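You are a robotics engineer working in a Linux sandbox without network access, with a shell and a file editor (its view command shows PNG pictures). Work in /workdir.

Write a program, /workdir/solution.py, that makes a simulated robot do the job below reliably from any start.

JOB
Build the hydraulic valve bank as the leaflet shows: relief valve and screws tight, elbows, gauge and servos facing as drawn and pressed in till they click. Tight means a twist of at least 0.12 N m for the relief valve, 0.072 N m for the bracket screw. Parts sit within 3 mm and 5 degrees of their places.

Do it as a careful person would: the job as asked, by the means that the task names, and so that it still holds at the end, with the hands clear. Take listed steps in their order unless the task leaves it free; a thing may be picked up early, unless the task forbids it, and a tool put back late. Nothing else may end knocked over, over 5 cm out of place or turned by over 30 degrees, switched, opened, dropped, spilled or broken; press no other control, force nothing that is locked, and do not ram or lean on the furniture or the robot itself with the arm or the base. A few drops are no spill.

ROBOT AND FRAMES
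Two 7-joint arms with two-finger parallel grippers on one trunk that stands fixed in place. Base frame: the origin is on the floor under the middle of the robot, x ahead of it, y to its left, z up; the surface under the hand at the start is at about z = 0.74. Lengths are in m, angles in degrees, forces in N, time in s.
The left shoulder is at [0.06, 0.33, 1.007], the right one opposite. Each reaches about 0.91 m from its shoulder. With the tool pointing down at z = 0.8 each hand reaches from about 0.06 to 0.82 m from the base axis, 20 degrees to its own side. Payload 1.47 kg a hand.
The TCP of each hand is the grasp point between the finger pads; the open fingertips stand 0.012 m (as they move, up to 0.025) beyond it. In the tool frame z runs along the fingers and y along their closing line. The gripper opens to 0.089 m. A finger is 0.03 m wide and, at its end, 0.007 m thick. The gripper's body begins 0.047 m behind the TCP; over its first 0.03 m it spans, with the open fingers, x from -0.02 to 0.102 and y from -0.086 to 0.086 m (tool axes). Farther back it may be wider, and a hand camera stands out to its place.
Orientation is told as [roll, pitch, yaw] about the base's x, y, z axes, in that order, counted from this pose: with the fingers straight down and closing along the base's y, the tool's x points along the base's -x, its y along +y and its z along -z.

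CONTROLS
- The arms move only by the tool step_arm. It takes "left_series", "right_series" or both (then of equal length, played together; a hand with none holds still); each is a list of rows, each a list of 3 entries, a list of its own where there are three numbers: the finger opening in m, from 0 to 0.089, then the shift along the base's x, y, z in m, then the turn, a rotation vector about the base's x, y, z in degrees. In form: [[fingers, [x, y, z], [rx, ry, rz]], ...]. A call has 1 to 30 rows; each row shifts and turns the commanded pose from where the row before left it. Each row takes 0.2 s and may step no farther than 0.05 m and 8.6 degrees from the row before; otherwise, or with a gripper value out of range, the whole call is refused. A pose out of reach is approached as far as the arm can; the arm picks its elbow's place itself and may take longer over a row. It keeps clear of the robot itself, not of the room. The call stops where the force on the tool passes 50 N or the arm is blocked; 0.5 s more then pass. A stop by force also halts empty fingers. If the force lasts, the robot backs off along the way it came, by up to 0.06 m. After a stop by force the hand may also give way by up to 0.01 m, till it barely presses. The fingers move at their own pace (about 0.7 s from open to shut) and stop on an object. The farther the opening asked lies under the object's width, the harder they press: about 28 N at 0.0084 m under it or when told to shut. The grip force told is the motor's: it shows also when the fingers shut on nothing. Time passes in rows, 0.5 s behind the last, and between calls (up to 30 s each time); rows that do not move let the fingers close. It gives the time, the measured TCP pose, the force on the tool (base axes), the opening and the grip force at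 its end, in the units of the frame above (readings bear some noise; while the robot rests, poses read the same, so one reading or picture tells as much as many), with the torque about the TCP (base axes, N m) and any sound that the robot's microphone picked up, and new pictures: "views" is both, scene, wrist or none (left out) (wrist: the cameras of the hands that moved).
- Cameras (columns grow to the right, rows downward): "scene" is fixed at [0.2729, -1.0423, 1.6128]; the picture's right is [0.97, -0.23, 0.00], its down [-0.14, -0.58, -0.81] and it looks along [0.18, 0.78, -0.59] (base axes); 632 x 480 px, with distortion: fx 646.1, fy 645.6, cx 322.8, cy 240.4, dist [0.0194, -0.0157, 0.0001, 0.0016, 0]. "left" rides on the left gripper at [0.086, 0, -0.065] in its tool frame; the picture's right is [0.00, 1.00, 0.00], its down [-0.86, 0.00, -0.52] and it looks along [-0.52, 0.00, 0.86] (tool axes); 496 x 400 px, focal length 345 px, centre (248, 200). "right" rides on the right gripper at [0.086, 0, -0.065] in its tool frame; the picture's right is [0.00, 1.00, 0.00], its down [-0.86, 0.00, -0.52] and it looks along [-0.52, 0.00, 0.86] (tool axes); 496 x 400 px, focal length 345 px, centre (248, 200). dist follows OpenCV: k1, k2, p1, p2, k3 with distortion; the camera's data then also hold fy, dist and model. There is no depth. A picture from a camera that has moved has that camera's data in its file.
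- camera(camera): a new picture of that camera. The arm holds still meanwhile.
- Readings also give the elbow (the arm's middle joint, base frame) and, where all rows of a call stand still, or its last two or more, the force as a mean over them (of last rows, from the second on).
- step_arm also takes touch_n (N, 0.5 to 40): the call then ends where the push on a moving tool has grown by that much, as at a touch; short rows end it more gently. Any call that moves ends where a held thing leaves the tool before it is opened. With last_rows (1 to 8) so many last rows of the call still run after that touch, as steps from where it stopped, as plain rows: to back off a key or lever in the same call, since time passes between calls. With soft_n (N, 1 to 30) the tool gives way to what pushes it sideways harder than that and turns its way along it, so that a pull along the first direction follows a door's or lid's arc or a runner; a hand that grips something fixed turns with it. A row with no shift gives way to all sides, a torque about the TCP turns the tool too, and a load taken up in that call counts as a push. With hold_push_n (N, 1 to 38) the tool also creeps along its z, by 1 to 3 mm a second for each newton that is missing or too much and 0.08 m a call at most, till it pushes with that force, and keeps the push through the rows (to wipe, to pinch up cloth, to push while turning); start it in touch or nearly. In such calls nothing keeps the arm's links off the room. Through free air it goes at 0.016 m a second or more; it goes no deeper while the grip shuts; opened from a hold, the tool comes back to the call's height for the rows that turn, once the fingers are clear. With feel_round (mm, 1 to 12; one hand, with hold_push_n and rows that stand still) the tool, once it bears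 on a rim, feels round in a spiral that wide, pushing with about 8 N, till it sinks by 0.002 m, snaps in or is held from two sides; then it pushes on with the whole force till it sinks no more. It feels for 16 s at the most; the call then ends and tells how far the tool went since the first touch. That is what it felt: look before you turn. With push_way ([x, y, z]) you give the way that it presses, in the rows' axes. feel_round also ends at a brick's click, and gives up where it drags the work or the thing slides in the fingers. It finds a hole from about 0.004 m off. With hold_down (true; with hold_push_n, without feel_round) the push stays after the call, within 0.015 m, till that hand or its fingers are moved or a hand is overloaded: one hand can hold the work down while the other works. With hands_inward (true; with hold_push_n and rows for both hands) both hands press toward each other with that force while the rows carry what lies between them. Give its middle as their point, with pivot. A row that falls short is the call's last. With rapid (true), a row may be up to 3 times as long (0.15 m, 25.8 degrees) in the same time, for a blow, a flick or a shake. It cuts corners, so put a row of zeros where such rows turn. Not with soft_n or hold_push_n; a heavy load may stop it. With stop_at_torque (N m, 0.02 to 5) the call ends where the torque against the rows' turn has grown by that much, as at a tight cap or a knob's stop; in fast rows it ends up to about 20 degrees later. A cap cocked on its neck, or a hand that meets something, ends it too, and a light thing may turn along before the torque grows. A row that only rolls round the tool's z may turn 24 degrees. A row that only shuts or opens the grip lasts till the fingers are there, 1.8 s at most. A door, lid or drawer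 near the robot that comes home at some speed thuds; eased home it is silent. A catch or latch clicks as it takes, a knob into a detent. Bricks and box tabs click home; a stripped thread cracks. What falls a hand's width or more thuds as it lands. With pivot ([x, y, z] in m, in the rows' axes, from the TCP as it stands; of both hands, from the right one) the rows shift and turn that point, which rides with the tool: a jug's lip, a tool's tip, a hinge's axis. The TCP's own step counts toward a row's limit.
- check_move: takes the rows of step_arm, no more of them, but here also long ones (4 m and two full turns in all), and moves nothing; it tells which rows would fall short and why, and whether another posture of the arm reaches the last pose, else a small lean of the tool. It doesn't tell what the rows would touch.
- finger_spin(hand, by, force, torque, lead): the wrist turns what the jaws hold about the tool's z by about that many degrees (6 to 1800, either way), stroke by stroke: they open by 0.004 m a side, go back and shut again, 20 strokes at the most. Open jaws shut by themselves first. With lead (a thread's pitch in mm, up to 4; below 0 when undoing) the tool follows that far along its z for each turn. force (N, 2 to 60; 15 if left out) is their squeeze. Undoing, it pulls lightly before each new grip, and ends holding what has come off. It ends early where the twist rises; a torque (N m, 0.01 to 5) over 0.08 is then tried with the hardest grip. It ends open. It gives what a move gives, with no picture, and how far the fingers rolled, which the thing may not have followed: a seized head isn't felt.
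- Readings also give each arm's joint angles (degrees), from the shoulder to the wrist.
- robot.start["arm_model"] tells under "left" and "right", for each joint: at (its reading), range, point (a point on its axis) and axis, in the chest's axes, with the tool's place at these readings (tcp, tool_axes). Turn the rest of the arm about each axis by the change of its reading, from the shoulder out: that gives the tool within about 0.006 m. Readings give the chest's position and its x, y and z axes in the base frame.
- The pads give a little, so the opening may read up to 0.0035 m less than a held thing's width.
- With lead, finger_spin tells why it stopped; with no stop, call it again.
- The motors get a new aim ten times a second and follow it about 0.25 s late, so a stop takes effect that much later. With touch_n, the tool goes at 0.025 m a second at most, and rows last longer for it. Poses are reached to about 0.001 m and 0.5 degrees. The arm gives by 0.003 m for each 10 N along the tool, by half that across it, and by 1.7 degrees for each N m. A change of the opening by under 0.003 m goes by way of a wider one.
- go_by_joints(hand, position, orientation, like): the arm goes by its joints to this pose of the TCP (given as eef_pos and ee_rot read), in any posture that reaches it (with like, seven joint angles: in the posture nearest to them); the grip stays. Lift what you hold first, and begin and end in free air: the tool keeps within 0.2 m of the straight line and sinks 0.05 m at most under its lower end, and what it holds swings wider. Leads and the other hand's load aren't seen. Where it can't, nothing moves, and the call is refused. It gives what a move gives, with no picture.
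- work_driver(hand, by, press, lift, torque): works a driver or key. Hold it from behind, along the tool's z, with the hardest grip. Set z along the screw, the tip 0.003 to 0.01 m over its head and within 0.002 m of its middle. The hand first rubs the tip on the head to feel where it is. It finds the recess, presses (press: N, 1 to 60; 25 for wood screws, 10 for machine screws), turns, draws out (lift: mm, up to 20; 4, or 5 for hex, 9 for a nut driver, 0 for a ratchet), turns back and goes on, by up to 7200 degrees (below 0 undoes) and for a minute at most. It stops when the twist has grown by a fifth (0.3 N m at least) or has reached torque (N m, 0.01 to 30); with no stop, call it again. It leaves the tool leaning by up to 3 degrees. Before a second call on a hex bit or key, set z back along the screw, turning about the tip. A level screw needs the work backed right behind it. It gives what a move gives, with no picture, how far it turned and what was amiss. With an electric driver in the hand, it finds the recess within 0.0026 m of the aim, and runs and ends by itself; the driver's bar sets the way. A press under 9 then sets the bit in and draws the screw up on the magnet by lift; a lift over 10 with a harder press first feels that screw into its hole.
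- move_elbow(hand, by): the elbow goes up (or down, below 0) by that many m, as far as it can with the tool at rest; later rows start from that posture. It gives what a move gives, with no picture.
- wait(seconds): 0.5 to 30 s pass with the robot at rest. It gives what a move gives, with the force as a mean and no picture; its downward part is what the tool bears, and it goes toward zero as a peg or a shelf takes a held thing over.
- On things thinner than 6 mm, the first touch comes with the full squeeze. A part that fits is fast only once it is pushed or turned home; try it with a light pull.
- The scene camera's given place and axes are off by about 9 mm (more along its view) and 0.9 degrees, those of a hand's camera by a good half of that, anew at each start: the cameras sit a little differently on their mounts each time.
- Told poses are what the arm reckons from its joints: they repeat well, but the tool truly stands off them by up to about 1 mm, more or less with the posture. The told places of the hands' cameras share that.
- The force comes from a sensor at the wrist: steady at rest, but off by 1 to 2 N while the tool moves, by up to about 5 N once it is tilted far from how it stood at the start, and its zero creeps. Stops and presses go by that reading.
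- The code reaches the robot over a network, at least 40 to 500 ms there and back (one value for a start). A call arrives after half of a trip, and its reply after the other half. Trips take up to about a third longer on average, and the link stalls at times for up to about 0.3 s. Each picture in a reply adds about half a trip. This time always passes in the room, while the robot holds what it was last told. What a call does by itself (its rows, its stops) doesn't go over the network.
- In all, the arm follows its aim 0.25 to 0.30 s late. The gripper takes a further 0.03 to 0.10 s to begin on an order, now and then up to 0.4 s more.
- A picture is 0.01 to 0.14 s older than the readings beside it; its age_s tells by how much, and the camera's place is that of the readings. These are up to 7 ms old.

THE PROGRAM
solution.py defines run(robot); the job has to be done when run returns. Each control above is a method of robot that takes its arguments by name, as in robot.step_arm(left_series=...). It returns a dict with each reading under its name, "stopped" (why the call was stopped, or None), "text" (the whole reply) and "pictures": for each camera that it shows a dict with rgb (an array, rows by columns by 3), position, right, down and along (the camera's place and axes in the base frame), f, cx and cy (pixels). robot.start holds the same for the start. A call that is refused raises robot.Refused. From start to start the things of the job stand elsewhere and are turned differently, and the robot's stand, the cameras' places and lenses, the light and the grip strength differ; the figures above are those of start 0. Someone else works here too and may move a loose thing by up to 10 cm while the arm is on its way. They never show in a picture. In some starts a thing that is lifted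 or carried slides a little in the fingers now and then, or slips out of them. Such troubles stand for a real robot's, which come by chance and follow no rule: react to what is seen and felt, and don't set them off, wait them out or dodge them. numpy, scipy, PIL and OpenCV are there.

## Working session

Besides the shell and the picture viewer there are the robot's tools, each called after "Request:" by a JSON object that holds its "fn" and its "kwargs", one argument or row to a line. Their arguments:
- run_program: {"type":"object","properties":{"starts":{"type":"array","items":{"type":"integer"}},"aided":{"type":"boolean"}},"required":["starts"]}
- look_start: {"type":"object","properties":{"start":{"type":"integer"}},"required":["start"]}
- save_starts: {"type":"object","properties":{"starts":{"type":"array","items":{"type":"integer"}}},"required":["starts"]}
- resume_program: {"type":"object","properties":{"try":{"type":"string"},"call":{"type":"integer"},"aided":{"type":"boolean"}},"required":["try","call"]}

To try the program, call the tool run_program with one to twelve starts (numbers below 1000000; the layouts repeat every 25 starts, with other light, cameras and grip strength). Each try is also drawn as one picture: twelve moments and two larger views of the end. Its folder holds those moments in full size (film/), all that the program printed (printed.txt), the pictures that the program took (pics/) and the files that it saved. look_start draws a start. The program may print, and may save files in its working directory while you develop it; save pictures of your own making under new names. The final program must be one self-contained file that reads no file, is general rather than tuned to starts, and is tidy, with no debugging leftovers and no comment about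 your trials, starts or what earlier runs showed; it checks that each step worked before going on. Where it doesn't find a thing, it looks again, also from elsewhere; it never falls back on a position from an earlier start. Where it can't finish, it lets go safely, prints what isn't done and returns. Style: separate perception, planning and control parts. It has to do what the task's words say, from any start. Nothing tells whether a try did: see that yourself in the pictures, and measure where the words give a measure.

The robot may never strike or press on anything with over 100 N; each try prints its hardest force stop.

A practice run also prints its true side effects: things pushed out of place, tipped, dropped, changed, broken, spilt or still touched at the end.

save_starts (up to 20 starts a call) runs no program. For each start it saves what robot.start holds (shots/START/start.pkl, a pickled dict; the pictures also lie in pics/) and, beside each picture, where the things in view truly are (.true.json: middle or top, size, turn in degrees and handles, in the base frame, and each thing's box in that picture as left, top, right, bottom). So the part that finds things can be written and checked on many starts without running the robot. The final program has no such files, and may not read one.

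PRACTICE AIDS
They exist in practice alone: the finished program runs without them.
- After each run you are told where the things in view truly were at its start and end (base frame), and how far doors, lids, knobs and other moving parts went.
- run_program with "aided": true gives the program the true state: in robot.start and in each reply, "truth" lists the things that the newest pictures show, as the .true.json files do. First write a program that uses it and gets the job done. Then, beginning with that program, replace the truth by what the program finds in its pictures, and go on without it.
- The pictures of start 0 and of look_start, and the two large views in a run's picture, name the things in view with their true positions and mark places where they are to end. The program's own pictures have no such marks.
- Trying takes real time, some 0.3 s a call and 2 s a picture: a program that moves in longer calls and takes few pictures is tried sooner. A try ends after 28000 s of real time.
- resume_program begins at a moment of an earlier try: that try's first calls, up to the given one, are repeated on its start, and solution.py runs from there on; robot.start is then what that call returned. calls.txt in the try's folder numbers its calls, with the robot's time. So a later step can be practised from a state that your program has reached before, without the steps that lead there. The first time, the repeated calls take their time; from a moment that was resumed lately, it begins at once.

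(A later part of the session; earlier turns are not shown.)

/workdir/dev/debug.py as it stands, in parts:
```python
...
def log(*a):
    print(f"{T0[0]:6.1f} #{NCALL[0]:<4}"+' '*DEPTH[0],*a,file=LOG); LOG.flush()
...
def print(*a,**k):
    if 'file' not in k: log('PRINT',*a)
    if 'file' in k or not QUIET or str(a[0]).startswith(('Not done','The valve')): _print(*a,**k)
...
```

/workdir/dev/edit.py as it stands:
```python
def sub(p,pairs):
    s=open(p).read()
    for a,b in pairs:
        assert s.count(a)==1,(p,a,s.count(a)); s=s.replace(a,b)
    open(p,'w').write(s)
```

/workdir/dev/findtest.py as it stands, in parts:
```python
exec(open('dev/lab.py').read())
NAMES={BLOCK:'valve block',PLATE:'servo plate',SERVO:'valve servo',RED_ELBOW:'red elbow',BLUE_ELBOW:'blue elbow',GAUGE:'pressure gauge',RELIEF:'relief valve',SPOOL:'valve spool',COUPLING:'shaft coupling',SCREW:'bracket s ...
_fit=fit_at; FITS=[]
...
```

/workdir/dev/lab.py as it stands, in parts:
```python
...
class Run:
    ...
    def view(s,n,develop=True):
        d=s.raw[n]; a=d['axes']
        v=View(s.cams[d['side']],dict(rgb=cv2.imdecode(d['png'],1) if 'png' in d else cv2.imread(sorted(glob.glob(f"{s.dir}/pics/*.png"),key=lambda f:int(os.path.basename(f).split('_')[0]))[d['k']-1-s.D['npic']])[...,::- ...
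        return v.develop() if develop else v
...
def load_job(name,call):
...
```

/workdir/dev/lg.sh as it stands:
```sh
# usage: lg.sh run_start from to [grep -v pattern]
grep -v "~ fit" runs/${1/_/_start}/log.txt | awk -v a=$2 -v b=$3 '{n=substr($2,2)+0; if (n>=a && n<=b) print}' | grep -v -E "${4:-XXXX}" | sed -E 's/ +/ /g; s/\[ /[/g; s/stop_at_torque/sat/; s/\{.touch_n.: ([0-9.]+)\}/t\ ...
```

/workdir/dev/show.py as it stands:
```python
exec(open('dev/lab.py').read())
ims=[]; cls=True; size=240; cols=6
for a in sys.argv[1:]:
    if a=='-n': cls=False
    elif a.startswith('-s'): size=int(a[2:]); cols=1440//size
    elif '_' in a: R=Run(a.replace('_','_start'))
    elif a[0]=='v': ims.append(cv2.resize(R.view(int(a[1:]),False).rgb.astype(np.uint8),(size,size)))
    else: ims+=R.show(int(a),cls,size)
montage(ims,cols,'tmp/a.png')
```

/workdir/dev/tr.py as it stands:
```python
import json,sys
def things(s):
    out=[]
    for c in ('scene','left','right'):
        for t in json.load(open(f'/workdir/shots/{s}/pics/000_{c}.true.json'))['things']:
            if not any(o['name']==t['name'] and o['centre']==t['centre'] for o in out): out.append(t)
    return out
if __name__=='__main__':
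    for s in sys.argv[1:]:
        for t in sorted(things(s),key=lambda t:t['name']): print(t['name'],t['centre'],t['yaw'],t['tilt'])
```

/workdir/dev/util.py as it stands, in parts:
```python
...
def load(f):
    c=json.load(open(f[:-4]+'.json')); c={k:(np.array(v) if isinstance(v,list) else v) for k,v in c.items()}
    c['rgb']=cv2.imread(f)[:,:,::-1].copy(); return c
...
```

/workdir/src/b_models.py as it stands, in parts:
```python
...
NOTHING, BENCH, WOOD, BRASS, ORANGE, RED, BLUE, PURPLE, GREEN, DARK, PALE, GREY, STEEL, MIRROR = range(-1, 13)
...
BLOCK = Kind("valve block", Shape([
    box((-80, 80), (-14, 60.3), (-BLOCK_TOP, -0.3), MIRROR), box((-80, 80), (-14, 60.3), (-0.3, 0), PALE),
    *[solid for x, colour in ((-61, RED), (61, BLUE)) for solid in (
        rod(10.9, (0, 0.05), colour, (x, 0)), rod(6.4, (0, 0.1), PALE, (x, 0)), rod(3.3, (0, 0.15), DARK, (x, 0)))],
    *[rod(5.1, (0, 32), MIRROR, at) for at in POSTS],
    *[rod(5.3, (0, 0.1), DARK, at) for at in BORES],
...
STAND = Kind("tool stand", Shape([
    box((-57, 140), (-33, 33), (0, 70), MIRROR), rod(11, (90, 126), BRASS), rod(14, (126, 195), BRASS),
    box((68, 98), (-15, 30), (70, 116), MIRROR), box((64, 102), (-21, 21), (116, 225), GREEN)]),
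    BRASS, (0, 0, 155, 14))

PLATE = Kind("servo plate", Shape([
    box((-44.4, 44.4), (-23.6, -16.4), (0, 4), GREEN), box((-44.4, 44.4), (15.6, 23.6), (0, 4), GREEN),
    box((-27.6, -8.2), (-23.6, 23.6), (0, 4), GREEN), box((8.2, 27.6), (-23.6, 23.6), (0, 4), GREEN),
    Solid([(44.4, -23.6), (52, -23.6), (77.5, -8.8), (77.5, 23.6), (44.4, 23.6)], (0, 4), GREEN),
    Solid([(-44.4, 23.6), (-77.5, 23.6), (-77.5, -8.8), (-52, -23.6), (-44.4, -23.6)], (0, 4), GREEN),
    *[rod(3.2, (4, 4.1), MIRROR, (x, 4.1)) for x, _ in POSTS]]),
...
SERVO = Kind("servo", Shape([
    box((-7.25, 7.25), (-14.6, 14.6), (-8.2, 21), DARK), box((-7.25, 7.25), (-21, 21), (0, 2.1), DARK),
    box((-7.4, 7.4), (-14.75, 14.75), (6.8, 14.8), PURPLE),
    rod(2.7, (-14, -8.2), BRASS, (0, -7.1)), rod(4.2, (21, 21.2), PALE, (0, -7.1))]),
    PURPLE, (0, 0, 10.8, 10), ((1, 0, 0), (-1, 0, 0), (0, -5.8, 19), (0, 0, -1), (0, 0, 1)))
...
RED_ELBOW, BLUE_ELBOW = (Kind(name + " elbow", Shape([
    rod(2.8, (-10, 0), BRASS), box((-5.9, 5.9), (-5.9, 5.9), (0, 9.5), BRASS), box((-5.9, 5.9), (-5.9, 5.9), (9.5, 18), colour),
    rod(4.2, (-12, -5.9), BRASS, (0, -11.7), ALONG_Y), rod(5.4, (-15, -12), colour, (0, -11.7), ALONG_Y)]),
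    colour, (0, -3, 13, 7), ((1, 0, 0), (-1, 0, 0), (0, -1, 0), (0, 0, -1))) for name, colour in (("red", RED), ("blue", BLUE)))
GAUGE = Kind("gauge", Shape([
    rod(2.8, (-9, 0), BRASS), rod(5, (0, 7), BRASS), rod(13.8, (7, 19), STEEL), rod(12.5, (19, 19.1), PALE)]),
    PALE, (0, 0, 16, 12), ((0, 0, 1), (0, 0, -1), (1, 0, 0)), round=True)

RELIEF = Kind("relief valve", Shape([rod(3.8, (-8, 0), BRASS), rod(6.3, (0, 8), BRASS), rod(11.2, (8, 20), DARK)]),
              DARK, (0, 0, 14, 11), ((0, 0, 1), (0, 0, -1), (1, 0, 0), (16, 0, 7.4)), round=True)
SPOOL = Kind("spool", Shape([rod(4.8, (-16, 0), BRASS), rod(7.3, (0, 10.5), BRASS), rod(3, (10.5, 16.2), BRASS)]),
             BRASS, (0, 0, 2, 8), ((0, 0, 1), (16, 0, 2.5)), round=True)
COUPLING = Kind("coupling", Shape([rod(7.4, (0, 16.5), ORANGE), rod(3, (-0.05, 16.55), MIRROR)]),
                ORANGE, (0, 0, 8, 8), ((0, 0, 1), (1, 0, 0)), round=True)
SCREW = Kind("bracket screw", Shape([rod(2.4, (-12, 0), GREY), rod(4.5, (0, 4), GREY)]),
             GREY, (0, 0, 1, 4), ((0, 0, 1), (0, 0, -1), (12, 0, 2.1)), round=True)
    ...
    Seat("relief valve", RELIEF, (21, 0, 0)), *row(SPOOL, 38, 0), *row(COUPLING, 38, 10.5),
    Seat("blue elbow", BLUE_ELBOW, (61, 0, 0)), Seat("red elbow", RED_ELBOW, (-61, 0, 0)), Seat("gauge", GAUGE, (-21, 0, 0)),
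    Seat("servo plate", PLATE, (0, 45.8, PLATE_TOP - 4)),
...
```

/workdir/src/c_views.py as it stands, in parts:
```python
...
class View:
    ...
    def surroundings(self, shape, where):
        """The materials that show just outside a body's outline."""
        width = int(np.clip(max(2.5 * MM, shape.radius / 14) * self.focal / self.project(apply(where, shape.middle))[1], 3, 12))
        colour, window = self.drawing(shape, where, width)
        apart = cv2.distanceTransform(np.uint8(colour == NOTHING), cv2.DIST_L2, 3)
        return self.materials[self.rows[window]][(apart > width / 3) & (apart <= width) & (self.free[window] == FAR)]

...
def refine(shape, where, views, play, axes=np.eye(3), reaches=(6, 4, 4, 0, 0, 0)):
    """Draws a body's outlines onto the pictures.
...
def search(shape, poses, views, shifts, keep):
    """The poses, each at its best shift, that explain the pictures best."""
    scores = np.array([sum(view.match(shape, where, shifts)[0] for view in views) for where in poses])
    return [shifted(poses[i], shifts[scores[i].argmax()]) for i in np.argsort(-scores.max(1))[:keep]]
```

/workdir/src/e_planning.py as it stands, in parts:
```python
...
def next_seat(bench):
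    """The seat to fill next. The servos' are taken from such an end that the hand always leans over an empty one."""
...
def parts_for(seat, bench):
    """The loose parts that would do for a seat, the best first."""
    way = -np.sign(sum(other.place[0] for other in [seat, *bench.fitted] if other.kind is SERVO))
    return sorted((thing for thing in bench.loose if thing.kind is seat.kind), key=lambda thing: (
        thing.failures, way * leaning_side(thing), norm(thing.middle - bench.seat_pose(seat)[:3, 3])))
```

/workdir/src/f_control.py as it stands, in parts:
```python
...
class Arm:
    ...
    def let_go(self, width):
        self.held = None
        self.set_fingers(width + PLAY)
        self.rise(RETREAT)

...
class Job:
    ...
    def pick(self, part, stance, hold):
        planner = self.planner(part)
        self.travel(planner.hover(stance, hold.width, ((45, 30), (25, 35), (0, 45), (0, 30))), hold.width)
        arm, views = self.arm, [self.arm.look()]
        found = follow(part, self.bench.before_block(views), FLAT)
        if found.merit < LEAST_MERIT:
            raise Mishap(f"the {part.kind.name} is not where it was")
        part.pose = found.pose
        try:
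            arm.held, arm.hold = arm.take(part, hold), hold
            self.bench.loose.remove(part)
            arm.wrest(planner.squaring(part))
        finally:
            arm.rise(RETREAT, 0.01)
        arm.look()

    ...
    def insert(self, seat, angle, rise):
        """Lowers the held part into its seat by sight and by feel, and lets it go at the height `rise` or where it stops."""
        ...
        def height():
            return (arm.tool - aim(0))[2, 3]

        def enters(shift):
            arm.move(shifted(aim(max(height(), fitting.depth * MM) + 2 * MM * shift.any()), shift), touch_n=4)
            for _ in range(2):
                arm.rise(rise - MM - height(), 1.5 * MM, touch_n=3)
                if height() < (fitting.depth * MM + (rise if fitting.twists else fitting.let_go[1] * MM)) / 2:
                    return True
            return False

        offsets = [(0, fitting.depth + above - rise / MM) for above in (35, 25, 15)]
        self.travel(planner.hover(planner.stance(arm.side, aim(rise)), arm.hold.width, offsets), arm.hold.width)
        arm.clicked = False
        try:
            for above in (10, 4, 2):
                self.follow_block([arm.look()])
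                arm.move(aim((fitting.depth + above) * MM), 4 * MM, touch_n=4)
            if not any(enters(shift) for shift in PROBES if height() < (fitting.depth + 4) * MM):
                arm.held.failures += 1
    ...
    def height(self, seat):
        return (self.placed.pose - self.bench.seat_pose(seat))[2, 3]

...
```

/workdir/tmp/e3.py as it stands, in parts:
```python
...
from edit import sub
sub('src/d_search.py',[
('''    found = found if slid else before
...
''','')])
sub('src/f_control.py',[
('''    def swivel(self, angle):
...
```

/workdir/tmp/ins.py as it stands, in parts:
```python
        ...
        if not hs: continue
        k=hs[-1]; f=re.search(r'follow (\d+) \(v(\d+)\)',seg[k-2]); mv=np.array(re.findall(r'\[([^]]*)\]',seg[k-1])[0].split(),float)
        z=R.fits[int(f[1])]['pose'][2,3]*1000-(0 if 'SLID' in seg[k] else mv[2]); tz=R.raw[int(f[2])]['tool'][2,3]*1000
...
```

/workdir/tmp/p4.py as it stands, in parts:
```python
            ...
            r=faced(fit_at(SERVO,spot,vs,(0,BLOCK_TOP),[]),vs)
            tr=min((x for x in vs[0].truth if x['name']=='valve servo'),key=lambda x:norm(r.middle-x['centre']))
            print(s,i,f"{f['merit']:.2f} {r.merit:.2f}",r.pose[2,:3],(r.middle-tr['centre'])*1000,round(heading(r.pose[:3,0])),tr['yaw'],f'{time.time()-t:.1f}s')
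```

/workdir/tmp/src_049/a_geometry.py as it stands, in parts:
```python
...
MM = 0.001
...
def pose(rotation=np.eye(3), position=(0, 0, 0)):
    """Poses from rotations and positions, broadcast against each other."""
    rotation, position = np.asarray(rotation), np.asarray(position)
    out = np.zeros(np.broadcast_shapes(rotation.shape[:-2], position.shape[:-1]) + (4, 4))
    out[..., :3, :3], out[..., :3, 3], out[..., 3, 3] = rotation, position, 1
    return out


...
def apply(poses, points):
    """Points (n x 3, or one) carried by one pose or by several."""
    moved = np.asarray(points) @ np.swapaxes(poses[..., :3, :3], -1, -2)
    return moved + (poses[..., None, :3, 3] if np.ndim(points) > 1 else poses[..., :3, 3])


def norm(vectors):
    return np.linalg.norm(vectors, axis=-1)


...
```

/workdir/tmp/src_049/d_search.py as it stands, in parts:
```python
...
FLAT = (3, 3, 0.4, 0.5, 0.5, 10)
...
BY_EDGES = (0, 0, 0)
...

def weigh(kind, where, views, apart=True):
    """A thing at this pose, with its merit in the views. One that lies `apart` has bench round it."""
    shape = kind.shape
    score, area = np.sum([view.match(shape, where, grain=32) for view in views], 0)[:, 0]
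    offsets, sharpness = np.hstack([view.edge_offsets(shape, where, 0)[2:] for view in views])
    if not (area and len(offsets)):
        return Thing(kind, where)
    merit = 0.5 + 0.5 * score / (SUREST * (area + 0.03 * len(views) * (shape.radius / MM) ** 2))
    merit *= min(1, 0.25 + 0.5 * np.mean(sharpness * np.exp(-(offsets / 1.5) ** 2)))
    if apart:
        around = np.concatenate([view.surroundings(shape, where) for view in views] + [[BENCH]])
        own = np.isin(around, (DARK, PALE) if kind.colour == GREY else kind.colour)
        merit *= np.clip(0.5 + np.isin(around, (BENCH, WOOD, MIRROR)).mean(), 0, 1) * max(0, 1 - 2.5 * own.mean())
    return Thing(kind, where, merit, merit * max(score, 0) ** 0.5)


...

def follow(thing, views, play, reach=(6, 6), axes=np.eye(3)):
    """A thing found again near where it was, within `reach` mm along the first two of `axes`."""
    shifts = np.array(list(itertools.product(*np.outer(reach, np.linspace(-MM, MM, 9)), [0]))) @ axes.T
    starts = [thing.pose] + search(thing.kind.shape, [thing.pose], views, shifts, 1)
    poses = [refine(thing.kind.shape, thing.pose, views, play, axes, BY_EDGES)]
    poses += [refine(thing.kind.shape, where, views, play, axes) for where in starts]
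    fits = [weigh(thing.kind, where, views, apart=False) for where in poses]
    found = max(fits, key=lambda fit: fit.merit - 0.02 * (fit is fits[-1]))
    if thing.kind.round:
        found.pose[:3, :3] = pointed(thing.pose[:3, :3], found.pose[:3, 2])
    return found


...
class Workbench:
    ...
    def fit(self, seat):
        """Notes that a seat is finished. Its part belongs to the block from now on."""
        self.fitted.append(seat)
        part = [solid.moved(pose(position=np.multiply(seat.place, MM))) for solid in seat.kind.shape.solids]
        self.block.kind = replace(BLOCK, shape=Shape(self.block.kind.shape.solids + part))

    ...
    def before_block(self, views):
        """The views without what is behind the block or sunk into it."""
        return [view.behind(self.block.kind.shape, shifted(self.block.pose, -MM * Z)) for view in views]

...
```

```bash
cd /workdir; cat > tmp/e.py <<'E'
import sys; sys.path.insert(0,'dev')
from edit import sub
sub('src/f_control.py',[("""                if height() < (fitting.depth * MM + (rise if fitting.twists else fitting.let_go[1] * MM)) / 2:
                    return True
""","""                stops.append(height())
                if stops[-1] < max(halfway, max(stops) - 0.6 * fitting.depth * MM):
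                    return True
"""),("""        offsets = [(0, fitting.depth + above""","""        stops, halfway = [], (fitting.depth * MM + (rise if fitting.twists else fitting.let_go[1] * MM)) / 2
        offsets = [(0, fitting.depth + above""")])
E
python tmp/e.py; W=170 bash dev/lg.sh 049_118 770 900 "moved|travel|park| off |find_placed|follow|touch_n.: [46]" | cut -d' ' -f2- | cut -c1-150 | head -44
```

```text
#771 . step {'sat': np.float64(0.065)} [625.8 -64.2 823. ] f [-0.4 0.2 0.8] tz0.02 gap8.8 g27.7 j7 -40.5 stopped in row 3: the torque grew by the amou
#777 STROKE resists 0.065 True None
#778 check bracket screw 1
#779 ~ seated 189 (v779) bracket screw m0.66 [626.7 -62.8 796.5] yaw-92.5 up[0 0 100] e[175.7 294.2 44.5] tyaw-67.0 tilt0
#779 fill bracket screw 2
#779 examine bracket screw m0.65 [453.3 -358.2 744. ] yaw-179.5 up[0 0 -100] e[2.3 -1.2 -0. ] tyaw-67.0 tilt0
#784 = search (bracket screw m0.44 [449.4 -357.9 752. ] yaw-1.2 up[0 0 100] e[-1.6 -0.9 -0. ] tyaw-67.0 tilt0) 
#784 fetch bracket screw m0.44 [449.4 -357.9 752. ] yaw-1.2 up[0 0 100] e[-1.6 -0.9 -0. ] tyaw-67.0 tilt0 bracket screw 2
#784 = grasp (right [449.4 -357.9 773.3] tilt0 q[-4 8 0 146 0 27 12], hold w9 slant0 [0. 0. 21.3]) 
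#791 = squaring 0 
#793 HELD SLID [-1 0 100] e[-7.6 1.8 -9.3] tyaw-67.0 tilt5
#793 = seating (-120, 0.005) 
#793 insert bracket screw 2 -120 0.005
#795 HELD kept [0 0 100] e[3.9 -6.1 -9.8] tyaw82.0 tilt5
#797 HELD kept [0 0 100] e[3.7 -5.8 -10.2] tyaw82.0 tilt5
#799 HELD kept [-1 0 100] e[4.1 -6. -9.7] tyaw82.0 tilt5
#802 . step t3 [620.9 -198.7 832. ] f [0.1 0.1 1.1] tz0.0 gap9.2 g27.7 j7 -118.6 
#804 check bracket screw 2
#805 ~ seated 200 (v805) bracket screw m0.84 [620.2 -196.8 797.2] yaw-91.3 up[0 0 100] e[3.2 -5.8 -12.8] tyaw81.0 tilt0
#805 fasten bracket screw 2 -200
#805 = last_grip (right [620.2 -196.8 824.6] tilt0 q[8 30 7 101 -4 49 -148], hold w9 slant0 [0. -0. 27.3], -166.7) 
#807 ~ seated 202 (v807) bracket screw m0.40 [620.2 -197. 796.8] yaw-92.8 up[0 0 100] e[3.2 -6. -13.2] tyaw81.0 tilt0
#810 . step t3 [620.3 -197.3 822.9] f [-0.1 0. 1.1] tz0.0 gap15.6 g0.0 j7 -146.9 stopped in row 5: TOUCH
#812 STROKE __init__ 0.009 -166.667 None (173, 0.806, -92.0)
#815 . step t3 [620.6 -196.9 838. ] f [-0.3 0.1 1.2] tz0.0 gap0.0 g22.3 j7 -147.0 stopped in row 5: TOUCH
#818 PRINT bracket screw 2: the screw has not found its hole
#818 examine bracket screw m0.00 [620.2 -197. 796.8] yaw-92.8 up[0 0 100] e[3.2 -5. -13.2] tyaw81.0 tilt0
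#825 = search (bracket screw m0.77 [616.7 -192.9 809.9] yaw0.4 up[0 -1 100] e[-0.3 -1. -0.1] tyaw81.0 tilt0) 
#825 fetch bracket screw m0.77 [616.7 -192.9 809.9] yaw0.4 up[0 -1 100] e[-0.3 -1. -0.1] tyaw81.0 tilt0 bracket screw 2
#825 = grasp (right [616.7 -192.8 831.2] tilt0 q[14 28 0 102 0 50 -106], hold w9 slant0 [0. 0. 21.3]) 
#832 = squaring 0 
#834 HELD kept [0 -1 100] e[-0.6 -0.4 -0.1] tyaw81.0 tilt1
#834 = seating (90, 0.005) 
#834 insert bracket screw 2 90 0.005
#836 HELD kept [0 0 100] e[-0.7 -0.5 -0.2] tyaw78.0 tilt1
#838 HELD kept [0 1 100] e[-1.1 -1. -1.1] tyaw78.0 tilt2
#840 HELD kept [0 0 100] e[-0.6 -1. -0.7] tyaw78.0 tilt1
#843 . step t3 [620.1 -197.4 823.5] f [0.2 0.4 1.1] tz0.0 gap8.8 g27.4 j7 -103.3 stopped in row 7: TOUCH
#845 check bracket screw 2
#846 ~ seated 213 (v846) bracket screw m0.75 [619.7 -197.5 800.8] yaw-92.6 up[0 0 100] e[-1.3 -0.5 -2.2] tyaw77.0 tilt0
#846 fasten bracket screw 2 -200
#846 = last_grip (right [619.7 -197.5 824.3] tilt0 q[8 29 6 102 -4 49 -147], hold w9 slant0 [-0. -0. 27.3], -166.7) 
#848 ~ seated 215 (v848) bracket screw m0.76 [619.5 -197.6 800.1] yaw-92.1 up[0 0 100] e[-1.5 -0.6 -2.9] tyaw77.0 tilt0
#852 . step t3 [619. -197.3 822.9] f [0.1 0.2 1.2] tz-0.01 gap15.6 g0.0 j7 -145.5 stopped in row 4: TOUCH
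```

```bash
cd /workdir; W=170 bash dev/lg.sh 049_118 779 796 "travel|park| off |find_placed|step" | cut -d' ' -f2- | cut -c1-150 | head -14;  grep -n "~ follow" runs/049_start118/log.txt | grep -E "#(78[0-9]|79[0-5]) " | cut -c1-60; python dev/show.py 049_118 -s360 v782 v784 v787 v793 2>&1 | tail -1; python - <<'E'
exec(open('/workdir/dev/lab.py').read())
R=Run('049_start118'); print([n for n in R.raw if 778<n<797])
E
```

```text
#779 ~ follow 188 (v779) valve block m0.86 [573.6 -127.6 759.8] yaw-92.5 up[0 0 100] e[0.1 0.2] tyaw-92.0
#779 ~ seated 189 (v779) bracket screw m0.66 [626.7 -62.8 796.5] yaw-92.5 up[0 0 100] e[175.7 294.2 44.5] tyaw-67.0 tilt0
#779 fill bracket screw 2
#779 examine bracket screw m0.65 [453.3 -358.2 744. ] yaw-179.5 up[0 0 -100] e[2.3 -1.2 -0. ] tyaw-67.0 tilt0
#784 = search (bracket screw m0.44 [449.4 -357.9 752. ] yaw-1.2 up[0 0 100] e[-1.6 -0.9 -0. ] tyaw-67.0 tilt0) 
#784 fetch bracket screw m0.44 [449.4 -357.9 752. ] yaw-1.2 up[0 0 100] e[-1.6 -0.9 -0. ] tyaw-67.0 tilt0 bracket screw 2
#784 = grasp (right [449.4 -357.9 773.3] tilt0 q[-4 8 0 146 0 27 12], hold w9 slant0 [0. 0. 21.3]) 
#787 ~ follow 191 (v787) bracket screw m0.74 [443.9 -353.5 752. ] yaw-1.2 up[0 0 100] e[-7.1 3.5 -0. ] tyaw-67.0 tilt0
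#787 moved [-5.5 4.4 -0. ] [0.1 -0. -0. ]
#791 = squaring 0 
#793 ~ follow 192 (v793) bracket screw m0.85 [444.5 -354.2 787.7] yaw-1.3 up[-1 0 100] e[-7.6 1.8 -9.3] tyaw-67.0 tilt5
#793 moved [1. -0.7 -9. ] [-0.3 0.3 0. ]
#793 HELD SLID [-1 0 100] e[-7.6 1.8 -9.3] tyaw-67.0 tilt5
#793 = seating (-120, 0.005) 
812:1324.2 #787    ~ follow 191 (v787) bracket screw m0.74 [
818:1334.3 #793    ~ follow 192 (v793) bracket screw m0.85 [
824:1338.3 #795    ~ follow 193 (v795) bracket screw m0.93 [
827:1338.3 #795    ~ follow 194 (v795) valve block m0.93 [ 5
[779, 782, 784, 787, 793, 795]
```

```bash
cd /workdir; grep "~ fit" runs/049_start118/log.txt | grep "#784" | cut -c1-140; python dev/show.py 049_118 -s240 190 191 192 193 200 202
```

```text
1317.6 #784     ~ fit 190 (v782, v784) bracket screw m0.44 [ 449.4 -357.9  752. ] yaw-1.2 up[  0   0 100] e[-1.6 -0.9 -0. ] tyaw-67.0 tilt0
```

View /workdir/tmp/a.png

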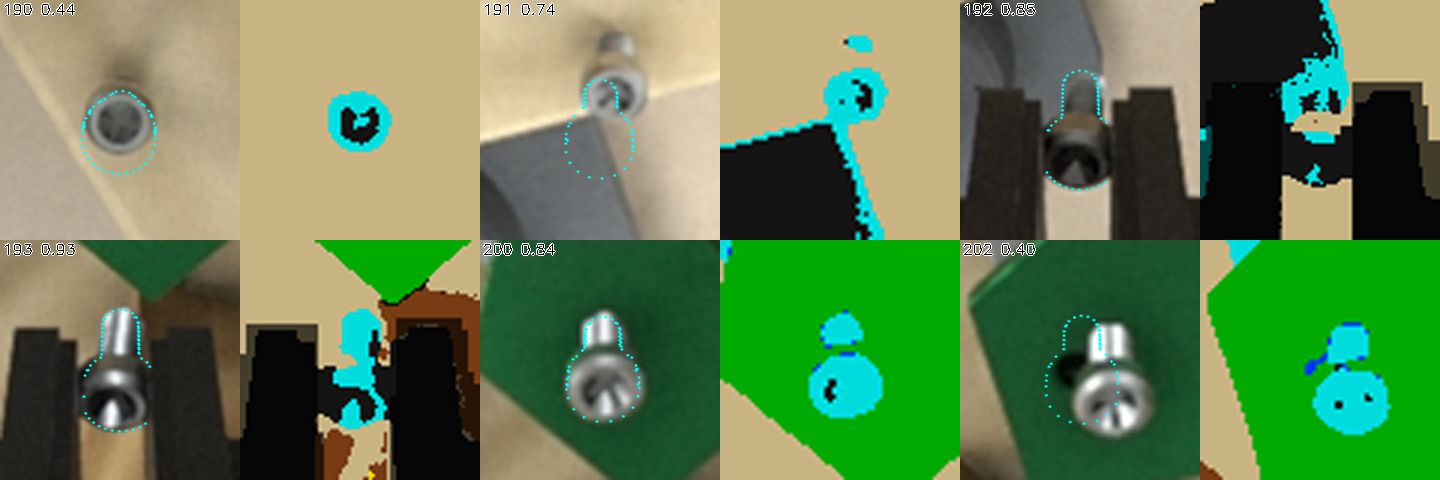

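```bash
cd /workdir; cat > tmp/pk.py <<'E'
exec(open('dev/lab.py').read())
import re
NAMES={BLOCK:'valve block',PLATE:'servo plate',SERVO:'valve servo',RED_ELBOW:'red elbow',BLUE_ELBOW:'blue elbow',GAUGE:'pressure gauge',RELIEF:'relief valve',SPOOL:'valve spool',COUPLING:'shaft coupling',SCREW:'bracket screw',STAND:'x'}
out=[]
for d in sorted(glob.glob('runs/04[89]_start*'))[int(sys.argv[1])::2]:
    name=os.path.basename(d); L=open(d+'/log.txt').read().split('\n'); R=Run(name)
    for i,l in enumerate(L):
        m=re.search(r'#(\d+) +fetch ',l)
        if not m: continue
        j=i+1
        while j<len(L) and not re.search(r'~ follow|PRINT| drag ',L[j]): j+=1
        f=re.search(r'follow (\d+) \(v(\d+)\)',L[j]) if j<len(L) else None
        if not f: continue
        job=load_job(name.replace('start',''),int(m[1])); seat=next_seat(job.bench); part=parts_for(seat,job.bench)[0]
        v=R.view(int(f[2])); views=job.bench.before_block([v]); k=part.kind
        tr=[x for x in v.truth if x['name']==NAMES[k]]
        if not tr: continue
        shifts = np.array(list(itertools.product(*np.outer((6,6), np.linspace(-MM, MM, 9)), [0])))
        starts = [part.pose] + search(k.shape, [part.pose], views, shifts, 1)
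        poses = [refine(k.shape, part.pose, views, FLAT, np.eye(3), BY_EDGES)]+[refine(k.shape, w, views, FLAT) for w in starts]
        def e(w):
            c=apply(w,k.shape.middle); return min(norm((c-x['centre'])[:2]) for x in tr)*1000
        out.append((name,k.name,int(f[1]),e(part.pose),[(e(w),weigh(k,w,views,False).merit,weigh(k,w,views,True).merit) for w in poses]))
pickle.dump(out,open(f'tmp/pk{sys.argv[1]}.pkl','wb'))
E
(python tmp/pk.py 0 & python tmp/pk.py 1; wait); cat > tmp/pk2.py <<'E'
import pickle,numpy as np
out=pickle.load(open('tmp/pk0.pkl','rb'))+pickle.load(open('tmp/pk1.pkl','rb')); print(len(out))
E=[]
for name,k,i,e0,c in out:
    c=np.array(c); pen=np.array([0,0,.02]); a=(c[:,1]-pen).argmax(); b=(c[:,1]+c[:,2]-2*pen).argmax(); E.append((e0,c[a,0],c[b,0]))
    if abs(c[a,0]-c[b,0])>0.8 or (c[b,0]>2.5 and c[b,1]>.42): print(name,k,i,round(e0,1),np.round(c,2).tolist(),a,b)
print(np.percentile(E,[50,90,97,99],axis=0).round(2))
E
python tmp/pk2.py
```

```text
411
048_start77 bracket screw 183 391.5 [[392.36, 0.7, 0.7], [392.51, 0.7, 0.7], [392.48, 0.69, 0.69]] 1 1
048_start80 blue elbow 116 0.4 [[1.49, 0.53, 0.49], [3.19, 0.76, 0.76], [3.25, 0.76, 0.76]] 1 1
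048_start80 servo 250 1.1 [[2.62, 0.85, 0.85], [2.63, 0.86, 0.86], [2.65, 0.86, 0.86]] 1 1
048_start83 bracket screw 176 399.0 [[399.08, 0.8, 0.78], [399.02, 0.79, 0.77], [399.02, 0.79, 0.77]] 0 0
048_start86 bracket screw 177 166.6 [[166.51, 0.67, 0.67], [166.48, 0.66, 0.66], [166.52, 0.68, 0.68]] 0 0
049_start100 servo 244 1.2 [[2.66, 0.96, 0.94], [2.69, 0.96, 0.94], [2.7, 0.96, 0.94]] 1 1
049_start106 blue elbow 117 2.4 [[2.75, 0.82, 0.82], [2.76, 0.82, 0.82], [2.75, 0.82, 0.82]] 1 1
049_start112 bracket screw 179 222.9 [[223.54, 0.62, 0.62], [223.57, 0.63, 0.63], [223.59, 0.62, 0.62]] 1 1
049_start118 red elbow 135 0.8 [[1.2, 0.85, 0.77], [2.05, 0.86, 0.63], [2.05, 0.86, 0.63]] 1 0
049_start118 servo plate 165 1.7 [[2.09, 0.93, 0.93], [2.58, 0.97, 0.97], [2.57, 0.97, 0.96]] 1 1
049_start118 bracket screw 176 120.6 [[120.52, 0.63, 0.63], [121.23, 0.62, 0.62], [121.23, 0.62, 0.62]] 0 0
049_start118 bracket screw 191 1.8 [[2.31, 0.7, 0.42], [3.21, 0.62, 0.17], [7.87, 0.74, 0.0]] 2 0
049_start118 servo 237 0.7 [[0.32, 0.39, 0.39], [3.54, 0.83, 0.78], [3.56, 0.83, 0.78]] 1 1
048_start76 bracket screw 165 336.4 [[337.02, 0.62, 0.59], [335.31, 0.7, 0.7], [335.31, 0.7, 0.7]] 1 1
048_start82 bracket screw 161 460.4 [[459.86, 0.68, 0.68], [459.89, 0.68, 0.68], [459.89, 0.68, 0.68]] 1 1
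048_start85 bracket screw 180 447.0 [[447.32, 0.66, 0.65], [447.63, 0.66, 0.66], [447.27, 0.65, 0.65]] 1 1
048_start99 bracket screw 196 197.7 [[197.89, 0.62, 0.62], [197.87, 0.62, 0.62], [197.87, 0.62, 0.62]] 1 1
049_start104 bracket screw 167 70.2 [[70.15, 0.73, 0.73], [70.25, 0.75, 0.75], [70.25, 0.75, 0.75]] 1 1
049_start109 bracket screw 155 261.8 [[262.64, 0.75, 0.75], [262.51, 0.74, 0.74], [262.51, 0.74, 0.74]] 0 0
049_start113 bracket screw 187 470.0 [[470.55, 0.81, 0.81], [470.59, 0.81, 0.81], [470.6, 0.81, 0.81]] 1 1
049_start116 bracket screw 184 170.0 [[170.14, 0.79, 0.79], [170.22, 0.78, 0.78], [170.22, 0.78, 0.78]] 0 0
[[  0.9    0.9    0.9 ]
 [  2.21   2.07   2.07]
 [ 50.38  51.53  50.24]
 [386.03 386.79 386.79]]
```

```bash
cd /workdir; cat > tmp/e.py <<'E'
import sys; sys.path.insert(0,'dev')
from edit import sub
sub('src/d_search.py',[('''def weigh(kind, where, views, apart=True):''','''def isolation(kind, where, views):
    """How plainly a thing at this pose has bench round it, from 0 to 1."""
    around = np.concatenate([view.surroundings(kind.shape, where) for view in views] + [[BENCH]])
    own = np.isin(around, (DARK, PALE) if kind.colour == GREY else kind.colour)
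    return np.clip(0.5 + np.isin(around, (BENCH, WOOD, MIRROR)).mean(), 0, 1) * max(0, 1 - 2.5 * own.mean())


def weigh(kind, where, views, apart=True):'''),
("""    if apart:
        around = np.concatenate([view.surroundings(shape, where) for view in views] + [[BENCH]])
        own = np.isin(around, (DARK, PALE) if kind.colour == GREY else kind.colour)
        merit *= np.clip(0.5 + np.isin(around, (BENCH, WOOD, MIRROR)).mean(), 0, 1) * max(0, 1 - 2.5 * own.mean())
""","""    merit *= isolation(kind, where, views) if apart else 1
"""),
("def follow(thing, views, play, reach=(6, 6), axes=np.eye(3)):","def follow(thing, views, play, reach=(6, 6), axes=np.eye(3), apart=False):"),
("    found = max(fits, key=lambda fit: fit.merit - 0.02 * (fit is fits[-1]))\n",
"    found = max(fits, key=lambda fit: fit.merit * (1 + (apart and isolation(fit.kind, fit.pose, views))) - 0.02 * (fit is fits[-1]))\n")])
sub('src/f_control.py',[("found = follow(part, self.bench.before_block(views), FLAT)","found = follow(part, self.bench.before_block(views), FLAT, apart=True)")])
E
python tmp/e.py; python dev/build.py "MOST_STEPS=28"; rm -rf tmp/src_051; cp -r src tmp/src_051; python - <<'E'
exec(open('/workdir/dev/lab.py').read())
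R=Run('049_start118'); job=load_job('049_118',784); part=parts_for(next_seat(job.bench),job.bench)[0]
r=follow(part,job.bench.before_block([R.view(787)]),FLAT,apart=True); print(r.merit,r.pose[:3,3]*1000)
E
```

```text
2351 lines
0.7014460254548 [ 448.85 -357.83  751.97]
```

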